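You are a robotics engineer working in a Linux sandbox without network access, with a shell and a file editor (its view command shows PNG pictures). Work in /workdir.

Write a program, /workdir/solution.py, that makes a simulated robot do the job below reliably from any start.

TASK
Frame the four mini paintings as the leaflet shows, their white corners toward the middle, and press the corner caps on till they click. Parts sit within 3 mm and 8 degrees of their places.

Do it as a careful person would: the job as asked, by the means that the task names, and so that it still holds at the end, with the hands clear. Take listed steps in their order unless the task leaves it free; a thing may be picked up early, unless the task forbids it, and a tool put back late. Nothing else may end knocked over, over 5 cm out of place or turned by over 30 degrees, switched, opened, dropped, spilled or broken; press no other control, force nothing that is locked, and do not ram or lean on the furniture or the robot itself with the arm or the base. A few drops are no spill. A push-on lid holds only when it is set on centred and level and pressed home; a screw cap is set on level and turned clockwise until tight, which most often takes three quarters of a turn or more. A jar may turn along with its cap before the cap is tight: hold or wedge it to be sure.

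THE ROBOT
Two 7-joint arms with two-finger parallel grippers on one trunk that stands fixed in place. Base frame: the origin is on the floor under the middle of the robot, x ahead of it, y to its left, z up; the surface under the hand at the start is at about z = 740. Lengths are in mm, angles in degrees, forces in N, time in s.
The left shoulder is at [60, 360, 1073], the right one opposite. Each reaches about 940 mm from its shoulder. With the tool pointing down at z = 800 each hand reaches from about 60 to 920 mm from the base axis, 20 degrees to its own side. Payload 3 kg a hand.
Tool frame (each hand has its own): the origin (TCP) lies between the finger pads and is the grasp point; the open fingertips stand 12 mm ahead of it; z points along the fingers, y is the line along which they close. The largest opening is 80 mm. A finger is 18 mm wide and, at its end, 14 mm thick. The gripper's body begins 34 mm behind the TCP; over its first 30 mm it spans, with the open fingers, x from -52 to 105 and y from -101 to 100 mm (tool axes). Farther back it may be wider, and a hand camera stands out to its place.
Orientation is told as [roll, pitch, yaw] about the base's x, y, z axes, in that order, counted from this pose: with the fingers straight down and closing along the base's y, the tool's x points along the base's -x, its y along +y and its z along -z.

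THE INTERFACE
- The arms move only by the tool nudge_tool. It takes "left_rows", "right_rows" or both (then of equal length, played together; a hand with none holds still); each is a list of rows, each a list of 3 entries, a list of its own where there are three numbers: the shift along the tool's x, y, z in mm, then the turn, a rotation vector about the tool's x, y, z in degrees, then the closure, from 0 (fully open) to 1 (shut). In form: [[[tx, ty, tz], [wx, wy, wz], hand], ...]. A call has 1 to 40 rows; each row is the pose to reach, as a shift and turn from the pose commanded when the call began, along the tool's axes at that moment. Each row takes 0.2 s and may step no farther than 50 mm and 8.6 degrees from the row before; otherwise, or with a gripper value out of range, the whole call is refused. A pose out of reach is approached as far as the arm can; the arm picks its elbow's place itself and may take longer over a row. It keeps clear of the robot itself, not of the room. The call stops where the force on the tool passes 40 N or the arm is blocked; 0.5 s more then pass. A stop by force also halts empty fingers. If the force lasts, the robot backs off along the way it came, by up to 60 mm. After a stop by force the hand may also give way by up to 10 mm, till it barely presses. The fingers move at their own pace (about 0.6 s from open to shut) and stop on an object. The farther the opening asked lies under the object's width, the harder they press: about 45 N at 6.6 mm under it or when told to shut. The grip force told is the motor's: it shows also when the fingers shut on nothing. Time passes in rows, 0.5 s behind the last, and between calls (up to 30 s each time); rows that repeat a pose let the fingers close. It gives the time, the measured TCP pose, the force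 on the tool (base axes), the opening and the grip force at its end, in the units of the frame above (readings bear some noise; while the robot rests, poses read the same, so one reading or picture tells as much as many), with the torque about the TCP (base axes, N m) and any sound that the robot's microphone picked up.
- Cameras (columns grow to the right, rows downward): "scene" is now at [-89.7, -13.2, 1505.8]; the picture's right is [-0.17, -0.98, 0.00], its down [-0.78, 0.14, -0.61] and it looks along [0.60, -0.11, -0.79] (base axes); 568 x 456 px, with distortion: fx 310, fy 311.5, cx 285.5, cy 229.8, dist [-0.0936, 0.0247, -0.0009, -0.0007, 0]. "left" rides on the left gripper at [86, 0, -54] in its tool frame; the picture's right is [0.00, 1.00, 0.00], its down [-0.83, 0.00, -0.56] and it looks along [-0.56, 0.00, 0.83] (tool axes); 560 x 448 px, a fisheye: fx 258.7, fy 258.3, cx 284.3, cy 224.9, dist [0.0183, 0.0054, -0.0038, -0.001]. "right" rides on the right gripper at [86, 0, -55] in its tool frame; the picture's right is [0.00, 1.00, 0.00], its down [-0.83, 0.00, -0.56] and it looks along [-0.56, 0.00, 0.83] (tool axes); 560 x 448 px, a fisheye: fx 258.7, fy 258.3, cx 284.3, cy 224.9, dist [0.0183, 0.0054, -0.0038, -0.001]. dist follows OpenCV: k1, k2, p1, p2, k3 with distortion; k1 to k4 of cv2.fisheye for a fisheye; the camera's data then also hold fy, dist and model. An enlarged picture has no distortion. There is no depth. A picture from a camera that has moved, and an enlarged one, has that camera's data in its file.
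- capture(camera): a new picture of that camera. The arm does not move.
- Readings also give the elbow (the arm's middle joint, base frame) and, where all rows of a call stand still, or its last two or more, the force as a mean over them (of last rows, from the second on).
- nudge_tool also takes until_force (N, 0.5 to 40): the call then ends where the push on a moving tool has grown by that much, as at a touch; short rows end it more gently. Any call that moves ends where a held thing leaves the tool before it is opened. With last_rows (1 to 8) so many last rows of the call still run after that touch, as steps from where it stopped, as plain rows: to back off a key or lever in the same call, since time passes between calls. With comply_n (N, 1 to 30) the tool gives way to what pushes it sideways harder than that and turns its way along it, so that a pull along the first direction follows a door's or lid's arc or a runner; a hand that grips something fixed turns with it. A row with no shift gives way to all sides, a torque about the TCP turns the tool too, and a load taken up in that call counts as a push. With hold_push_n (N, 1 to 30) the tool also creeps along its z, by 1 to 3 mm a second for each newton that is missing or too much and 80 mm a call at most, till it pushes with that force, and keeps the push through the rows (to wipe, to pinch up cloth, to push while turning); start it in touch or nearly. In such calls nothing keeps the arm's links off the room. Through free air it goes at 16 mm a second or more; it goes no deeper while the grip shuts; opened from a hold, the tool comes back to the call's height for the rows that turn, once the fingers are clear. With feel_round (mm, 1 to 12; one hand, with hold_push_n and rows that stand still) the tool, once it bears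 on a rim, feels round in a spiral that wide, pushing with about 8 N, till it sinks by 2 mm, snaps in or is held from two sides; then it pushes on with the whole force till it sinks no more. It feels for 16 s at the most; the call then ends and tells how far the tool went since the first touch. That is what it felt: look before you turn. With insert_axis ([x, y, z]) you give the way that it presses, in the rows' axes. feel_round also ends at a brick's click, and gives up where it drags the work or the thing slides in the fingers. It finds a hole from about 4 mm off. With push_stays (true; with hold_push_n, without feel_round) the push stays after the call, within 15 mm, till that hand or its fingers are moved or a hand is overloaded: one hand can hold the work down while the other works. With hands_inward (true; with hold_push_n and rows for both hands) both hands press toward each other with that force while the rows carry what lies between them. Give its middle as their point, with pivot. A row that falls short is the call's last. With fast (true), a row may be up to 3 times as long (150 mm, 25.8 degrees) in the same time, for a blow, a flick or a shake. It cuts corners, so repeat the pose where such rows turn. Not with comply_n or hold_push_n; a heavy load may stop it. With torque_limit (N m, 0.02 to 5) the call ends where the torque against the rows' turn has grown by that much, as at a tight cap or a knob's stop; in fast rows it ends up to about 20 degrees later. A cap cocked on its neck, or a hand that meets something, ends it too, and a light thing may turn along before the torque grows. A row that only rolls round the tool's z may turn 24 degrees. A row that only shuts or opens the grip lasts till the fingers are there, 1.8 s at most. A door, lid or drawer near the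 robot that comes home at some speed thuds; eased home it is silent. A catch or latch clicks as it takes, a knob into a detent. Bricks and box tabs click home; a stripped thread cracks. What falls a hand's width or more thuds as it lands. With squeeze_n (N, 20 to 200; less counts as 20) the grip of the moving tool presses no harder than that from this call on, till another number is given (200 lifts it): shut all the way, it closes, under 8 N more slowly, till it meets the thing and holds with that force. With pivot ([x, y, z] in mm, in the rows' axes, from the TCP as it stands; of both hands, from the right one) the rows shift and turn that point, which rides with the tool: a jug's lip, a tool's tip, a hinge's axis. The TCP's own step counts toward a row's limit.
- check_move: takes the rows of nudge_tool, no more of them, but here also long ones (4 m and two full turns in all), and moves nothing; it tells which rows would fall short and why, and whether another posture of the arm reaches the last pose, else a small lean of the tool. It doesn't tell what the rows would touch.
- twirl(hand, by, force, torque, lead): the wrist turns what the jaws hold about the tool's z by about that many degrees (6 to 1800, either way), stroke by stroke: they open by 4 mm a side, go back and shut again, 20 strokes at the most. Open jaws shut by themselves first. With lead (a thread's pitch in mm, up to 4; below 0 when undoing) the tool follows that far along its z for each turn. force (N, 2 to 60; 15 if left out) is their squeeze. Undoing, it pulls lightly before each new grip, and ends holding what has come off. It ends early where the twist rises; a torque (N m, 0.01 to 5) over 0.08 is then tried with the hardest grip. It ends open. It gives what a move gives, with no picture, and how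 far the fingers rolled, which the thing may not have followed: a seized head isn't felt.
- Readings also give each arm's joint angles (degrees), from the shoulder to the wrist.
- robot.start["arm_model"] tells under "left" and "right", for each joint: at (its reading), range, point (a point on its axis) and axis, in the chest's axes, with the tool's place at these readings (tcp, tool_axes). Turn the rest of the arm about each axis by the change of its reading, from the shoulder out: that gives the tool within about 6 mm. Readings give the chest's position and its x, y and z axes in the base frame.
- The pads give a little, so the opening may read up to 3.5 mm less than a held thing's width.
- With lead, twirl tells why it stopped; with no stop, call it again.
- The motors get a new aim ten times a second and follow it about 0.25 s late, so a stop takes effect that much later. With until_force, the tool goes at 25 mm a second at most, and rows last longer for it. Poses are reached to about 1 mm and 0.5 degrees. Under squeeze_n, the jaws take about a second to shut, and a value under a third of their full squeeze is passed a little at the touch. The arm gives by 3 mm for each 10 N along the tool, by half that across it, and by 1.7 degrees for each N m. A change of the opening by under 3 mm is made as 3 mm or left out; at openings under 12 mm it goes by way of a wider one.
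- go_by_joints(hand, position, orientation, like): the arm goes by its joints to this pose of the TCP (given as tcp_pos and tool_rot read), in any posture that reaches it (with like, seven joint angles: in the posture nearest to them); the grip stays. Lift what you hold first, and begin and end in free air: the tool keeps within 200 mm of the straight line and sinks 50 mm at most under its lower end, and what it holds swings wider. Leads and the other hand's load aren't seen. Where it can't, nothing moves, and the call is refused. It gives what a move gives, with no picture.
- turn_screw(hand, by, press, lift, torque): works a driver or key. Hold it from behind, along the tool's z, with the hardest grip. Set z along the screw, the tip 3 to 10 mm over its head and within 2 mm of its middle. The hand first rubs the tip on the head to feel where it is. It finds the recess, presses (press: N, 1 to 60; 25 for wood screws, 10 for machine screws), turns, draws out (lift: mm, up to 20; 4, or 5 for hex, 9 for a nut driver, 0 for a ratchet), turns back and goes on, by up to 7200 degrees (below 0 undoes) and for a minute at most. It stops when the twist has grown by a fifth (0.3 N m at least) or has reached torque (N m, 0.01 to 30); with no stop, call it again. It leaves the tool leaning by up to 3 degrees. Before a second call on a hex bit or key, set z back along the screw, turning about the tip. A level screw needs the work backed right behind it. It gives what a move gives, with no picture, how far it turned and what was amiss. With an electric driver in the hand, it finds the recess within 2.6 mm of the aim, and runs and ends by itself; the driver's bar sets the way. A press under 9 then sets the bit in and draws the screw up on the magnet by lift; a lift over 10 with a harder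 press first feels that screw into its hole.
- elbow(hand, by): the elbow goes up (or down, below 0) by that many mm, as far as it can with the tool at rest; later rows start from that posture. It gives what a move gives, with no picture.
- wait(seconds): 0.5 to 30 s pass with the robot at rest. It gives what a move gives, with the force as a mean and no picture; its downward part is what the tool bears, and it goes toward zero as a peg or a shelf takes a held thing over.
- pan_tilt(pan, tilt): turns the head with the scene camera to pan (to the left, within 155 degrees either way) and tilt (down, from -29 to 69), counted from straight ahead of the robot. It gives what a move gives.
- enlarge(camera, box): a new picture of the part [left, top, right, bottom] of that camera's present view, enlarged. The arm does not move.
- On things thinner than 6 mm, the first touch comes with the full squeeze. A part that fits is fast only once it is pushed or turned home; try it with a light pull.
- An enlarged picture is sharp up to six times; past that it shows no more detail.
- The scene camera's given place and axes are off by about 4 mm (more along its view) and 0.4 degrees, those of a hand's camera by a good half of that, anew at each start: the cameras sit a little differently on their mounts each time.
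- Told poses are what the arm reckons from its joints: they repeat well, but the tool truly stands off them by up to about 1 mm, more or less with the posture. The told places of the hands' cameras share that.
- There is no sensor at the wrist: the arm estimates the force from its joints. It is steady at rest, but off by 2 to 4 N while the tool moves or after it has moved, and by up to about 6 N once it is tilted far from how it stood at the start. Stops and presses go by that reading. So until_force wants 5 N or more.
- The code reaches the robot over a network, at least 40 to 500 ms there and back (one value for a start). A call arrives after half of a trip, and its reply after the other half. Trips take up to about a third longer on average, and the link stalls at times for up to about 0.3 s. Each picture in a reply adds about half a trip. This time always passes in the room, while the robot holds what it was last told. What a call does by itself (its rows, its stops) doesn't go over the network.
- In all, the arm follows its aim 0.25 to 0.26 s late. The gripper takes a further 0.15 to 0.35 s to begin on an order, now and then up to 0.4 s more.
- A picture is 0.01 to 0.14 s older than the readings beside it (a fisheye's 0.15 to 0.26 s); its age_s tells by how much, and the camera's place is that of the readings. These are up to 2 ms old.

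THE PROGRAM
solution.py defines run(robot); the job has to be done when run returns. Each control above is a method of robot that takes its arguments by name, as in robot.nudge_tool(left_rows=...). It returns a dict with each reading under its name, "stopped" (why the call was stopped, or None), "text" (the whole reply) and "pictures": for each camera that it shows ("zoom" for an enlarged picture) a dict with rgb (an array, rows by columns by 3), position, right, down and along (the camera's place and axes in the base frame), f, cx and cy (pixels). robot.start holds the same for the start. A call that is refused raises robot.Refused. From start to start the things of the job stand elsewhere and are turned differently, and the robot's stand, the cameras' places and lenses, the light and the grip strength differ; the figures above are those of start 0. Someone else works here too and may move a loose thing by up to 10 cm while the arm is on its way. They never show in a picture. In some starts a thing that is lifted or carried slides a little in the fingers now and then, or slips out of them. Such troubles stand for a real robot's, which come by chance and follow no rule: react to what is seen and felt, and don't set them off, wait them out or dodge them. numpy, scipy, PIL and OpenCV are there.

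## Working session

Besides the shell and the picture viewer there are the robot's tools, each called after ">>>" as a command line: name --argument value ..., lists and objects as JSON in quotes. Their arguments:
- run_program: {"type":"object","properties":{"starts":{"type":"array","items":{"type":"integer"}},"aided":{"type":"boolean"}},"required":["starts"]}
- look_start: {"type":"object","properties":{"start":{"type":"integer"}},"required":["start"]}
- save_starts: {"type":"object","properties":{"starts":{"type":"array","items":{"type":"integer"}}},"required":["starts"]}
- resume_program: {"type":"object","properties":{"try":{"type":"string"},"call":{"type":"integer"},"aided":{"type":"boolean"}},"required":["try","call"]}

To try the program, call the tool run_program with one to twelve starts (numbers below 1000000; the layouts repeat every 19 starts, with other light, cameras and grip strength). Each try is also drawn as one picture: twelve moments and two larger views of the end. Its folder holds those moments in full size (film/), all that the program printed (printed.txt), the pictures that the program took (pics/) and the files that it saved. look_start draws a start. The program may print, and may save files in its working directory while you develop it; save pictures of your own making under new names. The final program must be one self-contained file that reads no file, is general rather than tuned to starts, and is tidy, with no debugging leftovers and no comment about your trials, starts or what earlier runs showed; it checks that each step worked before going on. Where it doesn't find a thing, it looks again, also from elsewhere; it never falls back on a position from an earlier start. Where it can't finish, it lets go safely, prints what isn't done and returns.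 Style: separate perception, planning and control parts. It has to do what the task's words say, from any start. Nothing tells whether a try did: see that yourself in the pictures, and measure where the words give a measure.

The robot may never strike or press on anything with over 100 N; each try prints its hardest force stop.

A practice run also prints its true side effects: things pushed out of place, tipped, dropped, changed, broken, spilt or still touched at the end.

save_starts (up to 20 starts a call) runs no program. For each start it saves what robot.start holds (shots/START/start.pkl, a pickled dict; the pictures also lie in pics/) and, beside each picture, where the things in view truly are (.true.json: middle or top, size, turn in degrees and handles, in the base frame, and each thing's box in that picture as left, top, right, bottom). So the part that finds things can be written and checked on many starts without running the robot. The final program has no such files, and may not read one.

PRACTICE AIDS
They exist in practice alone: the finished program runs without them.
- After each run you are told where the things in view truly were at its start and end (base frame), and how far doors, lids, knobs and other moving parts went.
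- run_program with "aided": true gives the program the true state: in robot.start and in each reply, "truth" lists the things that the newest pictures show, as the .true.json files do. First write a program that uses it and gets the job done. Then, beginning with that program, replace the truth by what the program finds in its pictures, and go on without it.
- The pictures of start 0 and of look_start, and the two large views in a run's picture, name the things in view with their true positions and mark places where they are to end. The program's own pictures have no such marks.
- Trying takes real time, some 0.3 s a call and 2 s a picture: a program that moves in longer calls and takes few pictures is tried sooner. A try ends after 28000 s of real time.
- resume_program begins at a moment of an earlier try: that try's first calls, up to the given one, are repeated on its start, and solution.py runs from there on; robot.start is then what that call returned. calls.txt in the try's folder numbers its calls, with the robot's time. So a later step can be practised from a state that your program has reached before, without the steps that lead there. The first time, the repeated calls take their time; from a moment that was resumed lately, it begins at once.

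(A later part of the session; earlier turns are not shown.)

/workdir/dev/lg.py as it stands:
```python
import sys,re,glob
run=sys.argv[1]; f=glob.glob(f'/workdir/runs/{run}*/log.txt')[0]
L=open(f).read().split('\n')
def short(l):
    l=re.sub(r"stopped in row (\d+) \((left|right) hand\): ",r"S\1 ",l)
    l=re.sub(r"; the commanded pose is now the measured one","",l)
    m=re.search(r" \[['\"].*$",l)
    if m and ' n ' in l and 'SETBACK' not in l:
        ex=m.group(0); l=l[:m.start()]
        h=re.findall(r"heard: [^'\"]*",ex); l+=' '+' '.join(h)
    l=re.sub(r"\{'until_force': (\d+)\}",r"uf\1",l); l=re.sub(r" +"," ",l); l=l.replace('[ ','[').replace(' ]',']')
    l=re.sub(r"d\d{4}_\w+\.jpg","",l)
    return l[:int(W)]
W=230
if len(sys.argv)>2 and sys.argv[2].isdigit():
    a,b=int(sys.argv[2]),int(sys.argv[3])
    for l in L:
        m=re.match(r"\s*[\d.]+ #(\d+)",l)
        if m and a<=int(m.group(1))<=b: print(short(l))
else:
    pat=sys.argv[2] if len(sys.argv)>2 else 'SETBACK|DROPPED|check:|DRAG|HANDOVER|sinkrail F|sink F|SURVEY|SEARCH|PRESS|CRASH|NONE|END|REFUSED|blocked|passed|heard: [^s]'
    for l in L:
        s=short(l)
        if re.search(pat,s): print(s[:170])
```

```bash
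cd /workdir; echo 148; python3 dev/lg.py 026_start148 36 125 | grep -E "FETCH|examine|first|SETBACK|found (spacer|cap)|SEARCH|next|grip|sight|sink|SURVEY|PLACED|board" | cut -c1-130; echo; python3 dev/lg.py 026_start148 445 560 | grep -E "FETCH|examine|first|SETBACK|found|SEARCH|next|uf8|squeeze|PLACED" | cut -c1-170
```

```text
148
 27.9 #36 found spacer 0.74 [-81. 212.3 10.9] y83 t0 
 27.9 #36 found spacer 0.54 [-200.8 243.7 -1.5] y-98 t90 
 27.9 #36 found cap 0.70 [-127.4 30. 6.7] y-0 t0 
 27.9 #36 found cap 0.63 [-148. -54.4 6.7] y-0 t0 
 27.9 #36 found cap 0.59 [-156.8 -137.4 6.7] y-0 t0 
 27.9 #36 found cap 0.59 [-112.7 -155.2 6.7] y-0 t0 
 27.9 #36 found spacer 0.50 [-63.9 -227. 10.5] y71 t0 
 27.9 #36 found spacer 0.49 [-159.7 -233.9 10.3] y66 t0 
 27.9 #36 board [499.3 126.4 756.6] -0.02 mounts [array([-0.6, 1.1, -2.7]), array([-1.1, -0.4, 1.1])]
 27.9 #36 FETCH spacer [-63.9 -227. 10.5] y71 t0
 27.9 #36 first r c1.1 p0 r0 w32/52 g[-0. 0. 8.] fit [-34. -44. 19.] y90 t0
 61.2 #40 examine 0.88 [-63.9 -221.8 10.5] y71 t0 moved [0. 5.3 0.1]  
 61.2 #40 first r c0.3 p0 r0 w32/52 g[-0. 0. 8.] fit [-34. -44. 19.] y90 t0
 62.6 #43 examine 0.74 [-64.3 -222.1 11.3] y72 t0 moved [-0.5 -0.3 0.7]  
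 62.6 #43 first r c0.3 p0 r0 w32/52 g[-0. 0. 8.] fit [-34. -44. 19.] y90 t0
 69.8 #47 next r c0.2 p0 r0 w32/32 g[-0.5 0. 8.3] fit [-34. -44. 19.] y90 t0
 72.2 #51 grip 0.84 slid [-0.3 -0.1 0.1] [-0.1 -0.2 0.2] 
 72.2 #51 sight board [-0.8 4. -0.9] target [-0.7 3.9 -1.3] sup 0.41 
 93.4 #56 sink False [3.7 -1.2 14.2]
 94.8 #57 next r c0.1 p0 r0 w32/32 g[-0.8 0.2 8.3] fit [-34. -44. 19.] y90 t0
 95.8 #61 grip 0.83 slid [-0. -0. -0.1] [-0.1 0.4 -0.] 
 95.8 #61 sight board [0.4 -0.2 0.4] target [0.1 0.1 0.1] sup 0.41 
 116.3 #65 sink False [-0.8 -3.2 13.6]
 117.7 #66 next r c0.1 p-0 r1 w32/32 g[-0.8 0.2 8.3] fit [-34. -44. 19.] y91 t0
 118.7 #70 grip 0.84 slid [0. 0. -0.1] [-0. 0.5 -0.] 
 118.7 #70 sight board [0.3 -0.3 0.1] target [0.3 -0.3 0.4] sup 0.41 
 141.3 #76 sink False [3.9 -1. 13.2]
 142.7 #77 next r c4.9 p-1 r0 w32/32 g[-0.9 0.2 8.1] down [-62. -192. 10.4] y90 t1
 150.8 #82 SURVEY (250,)
 180.4 #110 found spacer 0.79 [-62.1 -186.7 10.7] y90 t0 
 180.4 #110 found spacer 0.69 [-159.1 -226.2 10.7] y66 t0 
 180.4 #110 found spacer 0.68 [-81.1 220.2 10.6] y83 t0 
 180.4 #110 found spacer 0.65 [-201. 252.1 -1.4] y-98 t90 
 180.4 #110 found cap 0.70 [-148.1 -48. 6.7] y-0 t0 
 180.4 #110 found cap 0.70 [-127.4 37.3 6.8] y-0 t0 
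 180.4 #110 found cap 0.68 [-113.1 -148.8 6.8] y-0 t0 
 180.4 #110 found cap 0.64 [-157.1 -130.8 6.7] y-0 t0 
 180.4 #110 board [499.6 119.2 757.1] -0.05 mounts [array([-0.6, 1.1, -2.7]), array([-1.1, -0.4, 1.1])]
 180.4 #110 FETCH spacer [-159.1 -226.2 10.7] y66 t0
 180.4 #110 first r c1.3 p0 r0 w32/52 g[-0. 0. 8.] fit [-34. -44. 19.] y90 t0
 213.7 #114 examine 0.89 [-157.9 -224.1 9.7] y66 t0 moved [1.3 2. -1.]  
 213.7 #114 first r c0.5 p0 r0 w32/52 g[-0. 0. 8.] fit [-34. -44. 19.] y90 t0
 215.1 #117 examine 0.70 [-157.9 -224.4 10.1] y66 t0 moved [0. -0.2 0.4]  
 215.1 #117 first r c0.6 p0 r0 w32/52 g[-0. 0. 8.] fit [-34. -44. 19.] y90 t0
 224.1 #123 next r c0.3 p0 r0 w32/32 g[-0.4 0. 7.7] fit [-34. -44. 19.] y90 t0

 649.2 #447 PLACED long rail [84. 0. 21.] y-90 t0
 649.2 #447 FETCH short rail [-14.9 -325.2 12.3] y-0 t0
 649.2 #447 first r c4.5 p-0 r0 w18/22 g[13.1 0. 10.] fit [-0. -104. 21.] y-0 t0
 657.8 #453 examine 0.87 [-14.2 -325.1 11.8] y0 t0 moved [0.7 0.1 -0.6]  
 657.8 #453 first r c3.3 p-0 r0 w18/22 g[13.1 0. 10.] fit [-0. -104. 21.] y-0 t0
 659.1 #456 examine 0.80 [-14.6 -325.2 12.] y0 t0 moved [-0.4 -0.1 0.2]  
 659.1 #456 first r c3.4 p-0 r0 w18/22 g[13.1 0. 10.] fit [-0. -104. 21.] y-0 t0
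 664.0 #460 r n 10 to [498.1 -204.8 779.5] err [0.1 -0.6 14.7] 0.1 F [2.1, -1.2, 1.1] gap 21.8 q [46 22 -22 142 25 19 1] uf8 S6 TOUCH 
 664.0 #460 SETBACK the jaws did not get the part ['advance', 'fetch', 'take']
 666.9 #462 FETCH short rail [-31.8 -358.4 12.5] y179 t0
 666.9 #462 first r c4.5 p-0 r0 w18/22 g[-26.2 0. 10.] fit [-0. -104. 21.] y180 t0
 675.0 #467 examine 0.87 [-32.6 -357.9 12.9] y179 t0 moved [-0.8 0.5 0.4]  
 675.0 #467 first r c4.7 p-0 r0 w18/20 g[-26.2 0. 10.] fit [0. -104. 21.] y180 t0
 676.5 #470 examine 0.75 [-33. -357.6 13.3] y179 t0 moved [-0.4 0.3 0.4]  
 676.5 #470 first r c4.8 p0 r0 w18/20 g[-26.2 0. 10.] fit [0. -104. 21.] y180 t0
 681.9 #474 r n 10 to [493. -238. 779.9] err [-0.6 0. 13.5] 0.3 F [0.5, -1.5, 0.7] gap 18.9 q [18 18 -2 146 3 16 -165] uf8 S7 TOUCH 
 681.9 #474 SETBACK the jaws did not get the part ['advance', 'fetch', 'take']
 684.8 #476 FETCH short rail [-14.6 -325.2 12.] y0 t0
 684.8 #476 first r c5.2 p0 r0 w18/20 g[13.1 0. 10.] fit [0. -104. 21.] y-0 t0
 686.0 #480 examine 0.86 [-14.8 -324.3 12.5] y0 t0 moved [-0.2 1. 0.4]  
 686.0 #480 first r c3.0 p-0 r0 w18/22 g[13.1 0. 10.] fit [-0. -104. 21.] y-0 t0
 687.3 #483 examine 0.81 [-15. -324.3 12.8] y0 t0 moved [-0.2 -0.1 0.3]  
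 687.3 #483 first r c3.0 p-0 r0 w18/22 g[13.1 0. 10.] fit [-0. -104. 21.] y-0 t0
 691.3 #486 r n 10 to [497.5 -205. 779.9] err [-0.2 0.1 13.9] 0.2 F [0.2, -0.7, 1.6] gap 21.8 q [20 20 0 143 0 17 -161] uf8 S6 TOUCH 
 691.3 #486 SETBACK the jaws did not get the part ['advance', 'fetch', 'take']
 694.2 #488 FETCH short rail [-33. -357.6 13.3] y179 t0
 694.2 #488 first r c5.2 p-0 r0 w18/22 g[-26.2 0. 10.] fit [-0. -104. 21.] y180 t0
 702.2 #493 examine 0.91 [-31.6 -358.2 12.2] y179 t0 moved [1.4 -0.6 -1.1]  
 702.2 #493 first r c3.7 p-0 r0 w18/22 g[0. 0. 10.] fit [0. -104. 21.] y180 t0
 703.8 #496 examine 0.84 [-31.6 -358.2 11.9] y179 t0 moved [-0. -0. -0.3]  
 703.8 #496 first r c3.0 p-0 r0 w18/22 g[0. 0. 10.] fit [0. -104. 21.] y180 t0
 706.8 #498 r n 10 to [468.4 -237.8 779.3] err [-0.3 0.6 14.7] 0.2 F [0.2, -1.8, -0.1] gap 21.8 q [40 17 -19 150 21 15 2] uf8 S6 TOUCH 
 706.8 #498 SETBACK the jaws did not get the part ['advance', 'fetch', 'take']
 709.8 #500 FETCH short rail [-15. -324.3 12.8] y0 t0
 709.8 #500 first r c3.7 p0 r0 w18/22 g[-13.1 0. 10.] fit [0. -104. 21.] y-0 t0
 710.9 #504 examine 0.86 [-14.2 -325.3 12.1] y0 t0 moved [0.8 -0.9 -0.7]  
 710.9 #504 first r c4.5 p0 r0 w18/20 g[-13.1 0. 10.] fit [0. -104. 21.] y-0 t0
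 712.2 #507 examine 0.86 [-14. -324.9 11.2] y-0 t0 moved [0.2 0.4 -0.9]  
 712.2 #507 first r c4.5 p-0 r0 w18/20 g[-13.1 0. 10.] fit [0. -104. 21.] y-0 t0
 717.0 #511 r n 10 to [472.6 -204.8 778.5] err [-0. -0.3 15.4] 0.3 F [-1.4, -1.4, 0.3] gap 18.9 q [43 19 -18 147 20 16 7] uf8 S5 TOUCH 
 717.0 #511 SETBACK the jaws did not get the part ['advance', 'fetch', 'take']
 719.9 #513 FETCH short rail [-31.6 -358.2 11.9] y179 t0
 719.9 #513 first r c4.6 p-0 r0 w18/22 g[-26.2 0. 10.] fit [0. -104. 21.] y180 t0
 721.2 #517 examine 0.90 [-31.2 -358. 11.9] y179 t0 moved [0.4 0.2 0.]  
 721.2 #517 first r c5.5 p-0 r0 w18/20 g[-26.2 0. 10.] fit [-0. -104. 21.] y180 t0
 722.8 #520 examine 0.69 [-31.3 -358.5 11.9] y179 t0 moved [-0. -0.5 -0.]  
 722.8 #520 first r c4.0 p-0 r0 w18/22 g[-26.2 0. 10.] fit [-0. -104. 21.] y180 t0
 727.3 #523 r n 10 to [494.4 -238.7 779.2] err [-0.5 0.9 14.9] 0.3 F [-0.6, -1.3, -0.4] gap 21.8 q [38 20 -19 145 21 17 1] uf8 S6 TOUCH 
 727.3 #523 SETBACK the jaws did not get the part ['advance', 'fetch', 'take']
 730.2 #525 FETCH short rail [-14. -324.9 11.2] y-0 t0
 730.2 #525 first r c4.6 p0 r0 w18/22 g[-13.1 0. 10.] fit [-0. -104. 21.] y-0 t0
 738.2 #530 examine 0.86 [-15.6 -324. 12.6] y0 t0 moved [-1.6 0.9 1.4]  
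 738.2 #530 first r c3.3 p-0 r0 w18/22 g[-13.1 0. 10.] fit [0. -104. 21.] y-0 t0
 739.6 #533 examine 0.82 [-15.6 -324.1 12.4] y0 t0 moved [-0. -0.1 -0.2]  
 739.6 #533 first r c3.3 p-0 r0 w18/22 g[-13.1 0. 10.] fit [0. -104. 21.] y-0 t0
 743.6 #536 r n 10 to [471.3 -205. 779.4] err [0.2 -0.1 14.7] 0.2 F [0.3, -1.7, 0.0] gap 21.8 q [20 17 1 148 -1 15 -158] uf8 S6 TOUCH 
 743.6 #536 SETBACK the jaws did not get the part ['advance', 'fetch', 'take']
 746.5 #538 FETCH short rail [-31.3 -358.5 11.9] y179 t0
 746.5 #538 first r c3.7 p0 r0 w18/22 g[-0. 0. 10.] fit [0. -104. 21.] y180 t0
 747.6 #542 examine 0.89 [-32.2 -356.4 13.] y179 t0 moved [-0.9 2.2 1.]  
 747.6 #542 first r c8.3 p-10 r0 w18/22 g[-69.2 0. 10.] down [-62. -256. 12.] y180 t0
 749.9 #545 examine 0.80 [-32.4 -356.6 13.] y179 t0 moved [-0.2 -0.2 0.]  
 749.9 #545 first r c6.8 p-20 r0 w18/20 g[-32.4 0. 12.9] fit [-0. -104. 21.] y180 t0
 751.5 #548 examine 0.81 [-32.5 -356.7 12.9] y179 t0 moved [-0.1 -0.1 -0.1]  
 751.5 #548 first r c6.1 p-20 r0 w18/20 g[-32.4 0. 12.9] fit [-0. -104. 21.] y180 t0
 757.6 #552 r n 10 to [499.5 -238.6 782.4] err [0.2 -0.1 0.2] 0.2 F [1.9, -2.2, 0.1] gap 18.9 q [12 25 2 130 6 44 -170] uf8 
 758.7 #553 r n 1 to [499.5 -238.6 782.4] err [0.2 -0.1 0.2] 0.2 F [1.8, -2.4, 0.3] gap 17.6 q [12 25 2 130 6 44 -170] {'squeeze_n': 45} 
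 760.3 #554 next r c1.7 p-20 r0 w18/18 g[-32.6 0. 13.1] fit [-0. -104. 21.] y180 t0
```

```bash
cd /workdir; echo 151; python3 dev/lg.py 026_start151 195 425 | grep -E "FETCH|examine|first|SETBACK|found|SEARCH|next|PLACED" | cut -c1-120
```

```text
151
 251.2 #198 examine 0.83 [16.5 -189.9 7.7] y90 t0 moved [1.1 0.4 -0.5]  
 251.2 #198 first r c1.2 p-0 r0 w70/80 g[0. 0. 6.] fit [34. 44. 25.] y-90 t0
 252.7 #201 examine 0.49 [16.7 -189.9 7.2] y90 t1 moved [0.3 -0. -0.5]  
 255.9 #203 SEARCH NEAR
 255.9 #204 found teal painting 0.78 [16.3 -190.2 7.3] y90 t0 
 255.9 #204 SETBACK the part is not where it was ['advance', 'fetch', 'inspect']
 258.1 #205 FETCH teal painting [16.3 -190.2 7.3] y90 t0
 258.1 #205 first r c2.4 p-0 r0 w70/80 g[0. -16. 9.] fit [34. 44. 25.] y-90 t0
 259.1 #209 examine 0.80 [16.8 -189.7 7.1] y90 t0 moved [0.5 0.5 -0.2]  
 259.1 #209 first r c1.7 p-0 r0 w70/80 g[0. -16. 9.] fit [34. 44. 25.] y-90 t0
 260.5 #212 examine 0.16 [16.9 -189.7 7.] y90 t1 moved [0.1 -0. -0.1]  
 263.7 #214 SEARCH NEAR
 263.7 #215 found teal painting 0.75 [16.5 -190.3 7.6] y90 t0 
 263.7 #215 SETBACK the part is not where it was ['advance', 'fetch', 'inspect']
 265.9 #216 FETCH teal painting [16.5 -190.3 7.6] y90 t0
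 265.9 #216 first r c2.4 p-0 r0 w70/80 g[0. 16. 6.] fit [34. 44. 25.] y-90 t0
 267.0 #220 examine 0.83 [16.7 -190.5 7.8] y90 t1 moved [0.2 -0.2 0.2]  
 267.0 #220 first r c1.7 p-1 r0 w70/80 g[0. 16. 6.] fit [34. 44. 25.] y-90 t0
 268.4 #223 examine 0.46 [17.7 -190.8 6.4] y90 t1 moved [0.9 -0.2 -1.4]  
 271.6 #225 SEARCH NEAR
 271.6 #226 found teal painting 0.76 [16.2 -190.2 7.3] y89 t0 
 275.8 #229 found teal painting 0.73 [15.3 -190.3 7.] y90 t0 
 285.0 #232 found teal painting 0.65 [15.8 -189.9 7.5] y90 t0 
 292.6 #235 found teal painting 0.30 [26.4 -200.1 8.3] y-0 t180 
 292.6 #235 SETBACK the part is not where it was ['advance', 'fetch', 'inspect']
 298.8 #236 FETCH blue painting [100.4 -190.4 8.4] y-90 t0
 298.8 #236 first r c2.0 p0 r0 w70/80 g[0. -0. 6.] fit [-34. -44. 25.] y-90 t0
 302.1 #240 examine 0.80 [101. -189.7 7.6] y-90 t0 moved [0.6 0.7 -0.9]  
 302.1 #240 first r c1.2 p-0 r0 w70/80 g[0. -0. 12.] fit [-34. -44. 25.] y-90 t0
 303.5 #243 examine 0.14 [101.4 -189.9 7.] y-90 t1 moved [0.4 -0.2 -0.6]  
 306.5 #245 SEARCH NEAR
 306.5 #246 found blue painting 0.71 [101.1 -190.3 7.6] y-90 t0 
 306.5 #246 SETBACK the part is not where it was ['advance', 'fetch', 'inspect']
 308.7 #247 FETCH blue painting [101.1 -190.3 7.6] y-90 t0
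 308.7 #247 first r c2.2 p0 r0 w70/80 g[0. -16. 6.] fit [-34. -44. 25.] y-90 t0
 309.8 #251 examine 0.80 [100.8 -190.1 7.3] y-91 t0 moved [-0.3 0.3 -0.3]  
 309.8 #251 first r c1.6 p-0 r0 w70/80 g[0. -16. 9.] fit [-34. -44. 25.] y-90 t0
 311.1 #254 examine 0.18 [101.5 -190.2 6.4] y-90 t1 moved [0.6 -0.1 -0.9]  
 314.4 #256 SEARCH NEAR
 314.4 #257 found blue painting 0.81 [101.2 -190.4 7.9] y-90 t0 
 314.4 #257 SETBACK the part is not where it was ['advance', 'fetch', 'inspect']
 316.6 #258 FETCH blue painting [101.2 -190.4 7.9] y-90 t0
 316.6 #258 first r c2.2 p0 r0 w70/80 g[0. 16. 6.] fit [-34. -44. 25.] y-90 t0
 317.6 #262 examine 0.80 [101.2 -189.3 7.7] y-90 t0 moved [0.1 1.1 -0.2]  
 317.6 #262 first r c1.5 p-0 r0 w70/80 g[0. 16. 6.] fit [-34. -44. 25.] y-90 t0
 319.0 #265 examine 0.70 [101.4 -189.6 6.6] y-90 t0 moved [0.2 -0.3 -1.2]  
 319.0 #265 first r c1.6 p-0 r0 w70/80 g[0. 16. 9.] fit [-34. -44. 25.] y-90 t0
 328.0 #271 next r c0.3 p-0 r0 w70/70 g[0. 15.9 9.2] fit [-34. -44. 25.] y-90 t0
 336.9 #280 PLACED blue painting [-34. -44. 25.] y-90 t0
 336.9 #280 FETCH gold painting [-1. 212.1 8.2] y89 t0
 336.9 #280 first l c3.5 p20 r0 w50/70 g[3.3 0. 8.9] fit [-34. 44. 25.] y-90 t0
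 344.8 #286 examine 0.88 [-1.2 212.5 8.1] y89 t0 moved [-0.2 0.4 -0.1]  
 344.8 #286 first l c2.1 p20 r0 w50/70 g[3.3 0. 8.9] fit [-34. 44. 25.] y-90 t0
 346.2 #289 examine 0.78 [-1.2 212.7 8.] y89 t0 moved [-0. 0.2 -0.1]  
 346.2 #289 first l c2.1 p20 r0 w50/70 g[3.3 0. 8.9] fit [-34. 44. 25.] y-90 t0
 353.3 #293 next l c1.5 p20 r0 w50/50 g[3. 0. 9.3] fit [-34. 44. 25.] y-90 t0
 377.2 #311 PLACED gold painting [-34. 44. 25.] y-90 t0
 377.2 #311 FETCH teal painting [26.4 -200.1 8.3] y-0 t180
 377.2 #311 first r c16.5 p-20 r0 w70/80 g[0. 12.4 -8.9] down [16. -192. 26.2] y0 t105
 387.8 #317 examine 0.15 [25. -198.4 8.1] y-0 t0 moved [-1.4 1.7 -0.1]  
 389.7 #318 SEARCH NEAR
 389.7 #319 found teal painting 0.44 [15.1 -173.4 8.1] y91 t180 
 394.1 #322 found teal painting 0.31 [15.3 -170.8 7.7] y91 t180 
 401.8 #325 found teal painting 0.28 [15.4 -173.7 8.5] y91 t0 
 408.5 #328 found teal painting 0.26 [14.4 -163.2 7.8] y90 t180 
 408.5 #328 SETBACK the part is not where it was ['advance', 'fetch', 'inspect']
 414.2 #329 FETCH teal painting [14.4 -163.2 7.8] y90 t180
 414.2 #329 first r c17.2 p0 r0 w50/70 g[-0. 0. -6.] down [-36. -192. 8.] y0 t180
 421.4 #333 examine 0.29 [15.3 -167.1 5.6] y90 t0 moved [0.9 -3.9 -2.2]  
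 423.2 #334 SEARCH NEAR
 423.2 #335 found teal painting 0.30 [15.9 -224.4 7.9] y90 t180 
 427.6 #338 found teal painting 0.29 [15.9 -221.2 7.9] y90 t180 
 435.5 #341 found teal painting 0.22 [15.2 -224.7 7.9] y90 t180 
 442.2 #344 found teal painting 0.22 [14.7 -224.8 8.3] y90 t180 
 442.2 #344 SETBACK the part is not where it was ['advance', 'fetch', 'inspect']
 448.1 #345 FETCH teal painting [14.7 -224.8 8.3] y90 t180
 448.1 #345 first r c17.2 p-0 r0 w50/70 g[-0. 0. -6.] down [-36. -192. 8.] y0 t180
 454.1 #349 examine 0.17 [15.2 -230.8 5.8] y90 t180 moved [0.4 -6. -2.5]  
 455.9 #350 SEARCH NEAR
 459.9 #354 found teal painting 0.21 [17.9 -207.8 20.] y99 t136 
 467.3 #357 found teal painting 0.31 [15.6 -177.3 7.9] y90 t0 
 474.1 #360 found teal painting 0.34 [14.6 -176.8 8.2] y90 t0 
 474.1 #360 SETBACK the part is not where it was ['advance', 'fetch', 'inspect']
 479.8 #361 FETCH teal painting [14.6 -176.8 8.2] y90 t0
 479.8 #361 first r c3.5 p0 r0 w70/77 g[0. -0. 6.] fit [34. 44. 25.] y-90 t0
 488.9 #366 examine 0.19 [14.4 -183.3 7.] y90 t0 moved [-0.2 -6.5 -1.2]  
 490.8 #367 SEARCH NEAR
 490.8 #368 found teal painting 0.66 [15.1 -190.1 7.7] y90 t0 
 495.0 #371 found teal painting 0.64 [15. -189.8 7.8] y90 t0 
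 502.9 #374 found teal painting 0.59 [15.5 -190. 8.1] y90 t0 
 511.4 #377 found teal painting 0.21 [14.7 -163.7 8.2] y89 t0 
 511.4 #377 SETBACK the part is not where it was ['advance', 'fetch', 'inspect']
 517.4 #378 FETCH teal painting [14.7 -163.7 8.2] y89 t0
 517.4 #378 first r c4.5 p10 r0 w50/70 g[-1.6 0. 9.] fit [34. 44. 25.] y-90 t0
 520.6 #382 examine 0.23 [14.3 -158.8 6.9] y90 t0 moved [-0.4 5. -1.2]  
 522.6 #383 SEARCH NEAR
 522.6 #384 found teal painting 0.68 [14.3 -190.9 7.7] y90 t0 
 527.2 #387 found teal painting 0.63 [14.2 -191.1 8.] y90 t0 
 534.5 #390 found teal painting 0.65 [15.3 -190.3 8.2] y90 t0 
 543.3 #393 found teal painting 0.25 [25.9 -200.1 8.8] y-0 t180 
 543.3 #393 SETBACK the part is not where it was ['advance', 'fetch', 'inspect']
 549.2 #394 FETCH teal painting [25.9 -200.1 8.8] y-0 t180
 549.2 #394 first r c16.5 p50 r0 w70/80 g[0. -12.6 -10.6] down [16. -192. 26.2] y0 t105
 552.9 #398 examine 0.15 [25.9 -199.4 8.5] y-0 t180 moved [0. 0.7 -0.3]  
 554.8 #399 SEARCH NEAR
 554.8 #400 found teal painting 0.65 [15.8 -190.5 7.4] y90 t0 
 559.0 #403 found teal painting 0.24 [5.4 -199.5 7.9] y180 t0 
 566.7 #406 found teal painting 0.65 [15.1 -190.3 7.8] y89 t0 
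 573.0 #409 found teal painting 0.67 [14.7 -190.1 8.2] y90 t0 
 573.0 #409 SETBACK the part is not where it was ['advance', 'fetch', 'inspect']
 578.7 #410 FETCH teal painting [14.7 -190.1 8.2] y90 t0
 578.7 #410 first r c3.2 p0 r0 w70/80 g[0. -8. 6.] fit [34. 44. 25.] y-90 t0
 588.3 #415 examine 0.81 [15.4 -190.2 8.4] y90 t0 moved [0.6 -0.1 0.3]  
 588.3 #415 first r c1.8 p-0 r0 w70/80 g[0. -8. 6.] fit [34. 44. 25.] y-90 t0
 589.7 #418 examine 0.78 [13.8 -190.3 6.6] y91 t0 moved [-1.5 -0.1 -1.8]  
 589.7 #418 first r c2.2 p0 r0 w70/80 g[0. -16. 9.] fit [34. 44. 25.] y-90 t0
 598.7 #424 next r c1.3 p1 r0 w70/70 g[0. -16.8 9.5] fit [34. 44. 25.] y-90 t0
```

```bash
cd /workdir; ls; wc -l src/*.py; cat build.sh; diff -rq src src_v7
```

```text
__pycache__
all_truth.txt
build.sh
data
dev
log.txt
pics
runs
shots
solution.py
src
src_v1
src_v2
src_v3
src_v4
src_v5
src_v6
src_v7
start0
v
   206 src/a_geometry.py
    85 src/c_robot.py
   272 src/d_picture.py
   190 src/e_kit.py
   662 src/f_find.py
   441 src/g_plan.py
   184 src/h_control.py
   501 src/i_job.py
  2541 total
#!/bin/sh
cd /workdir; cat src/a_geometry.py src/c_robot.py src/d_picture.py src/e_kit.py src/f_find.py src/g_plan.py src/h_control.py src/i_job.py "$@" > solution.py
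```

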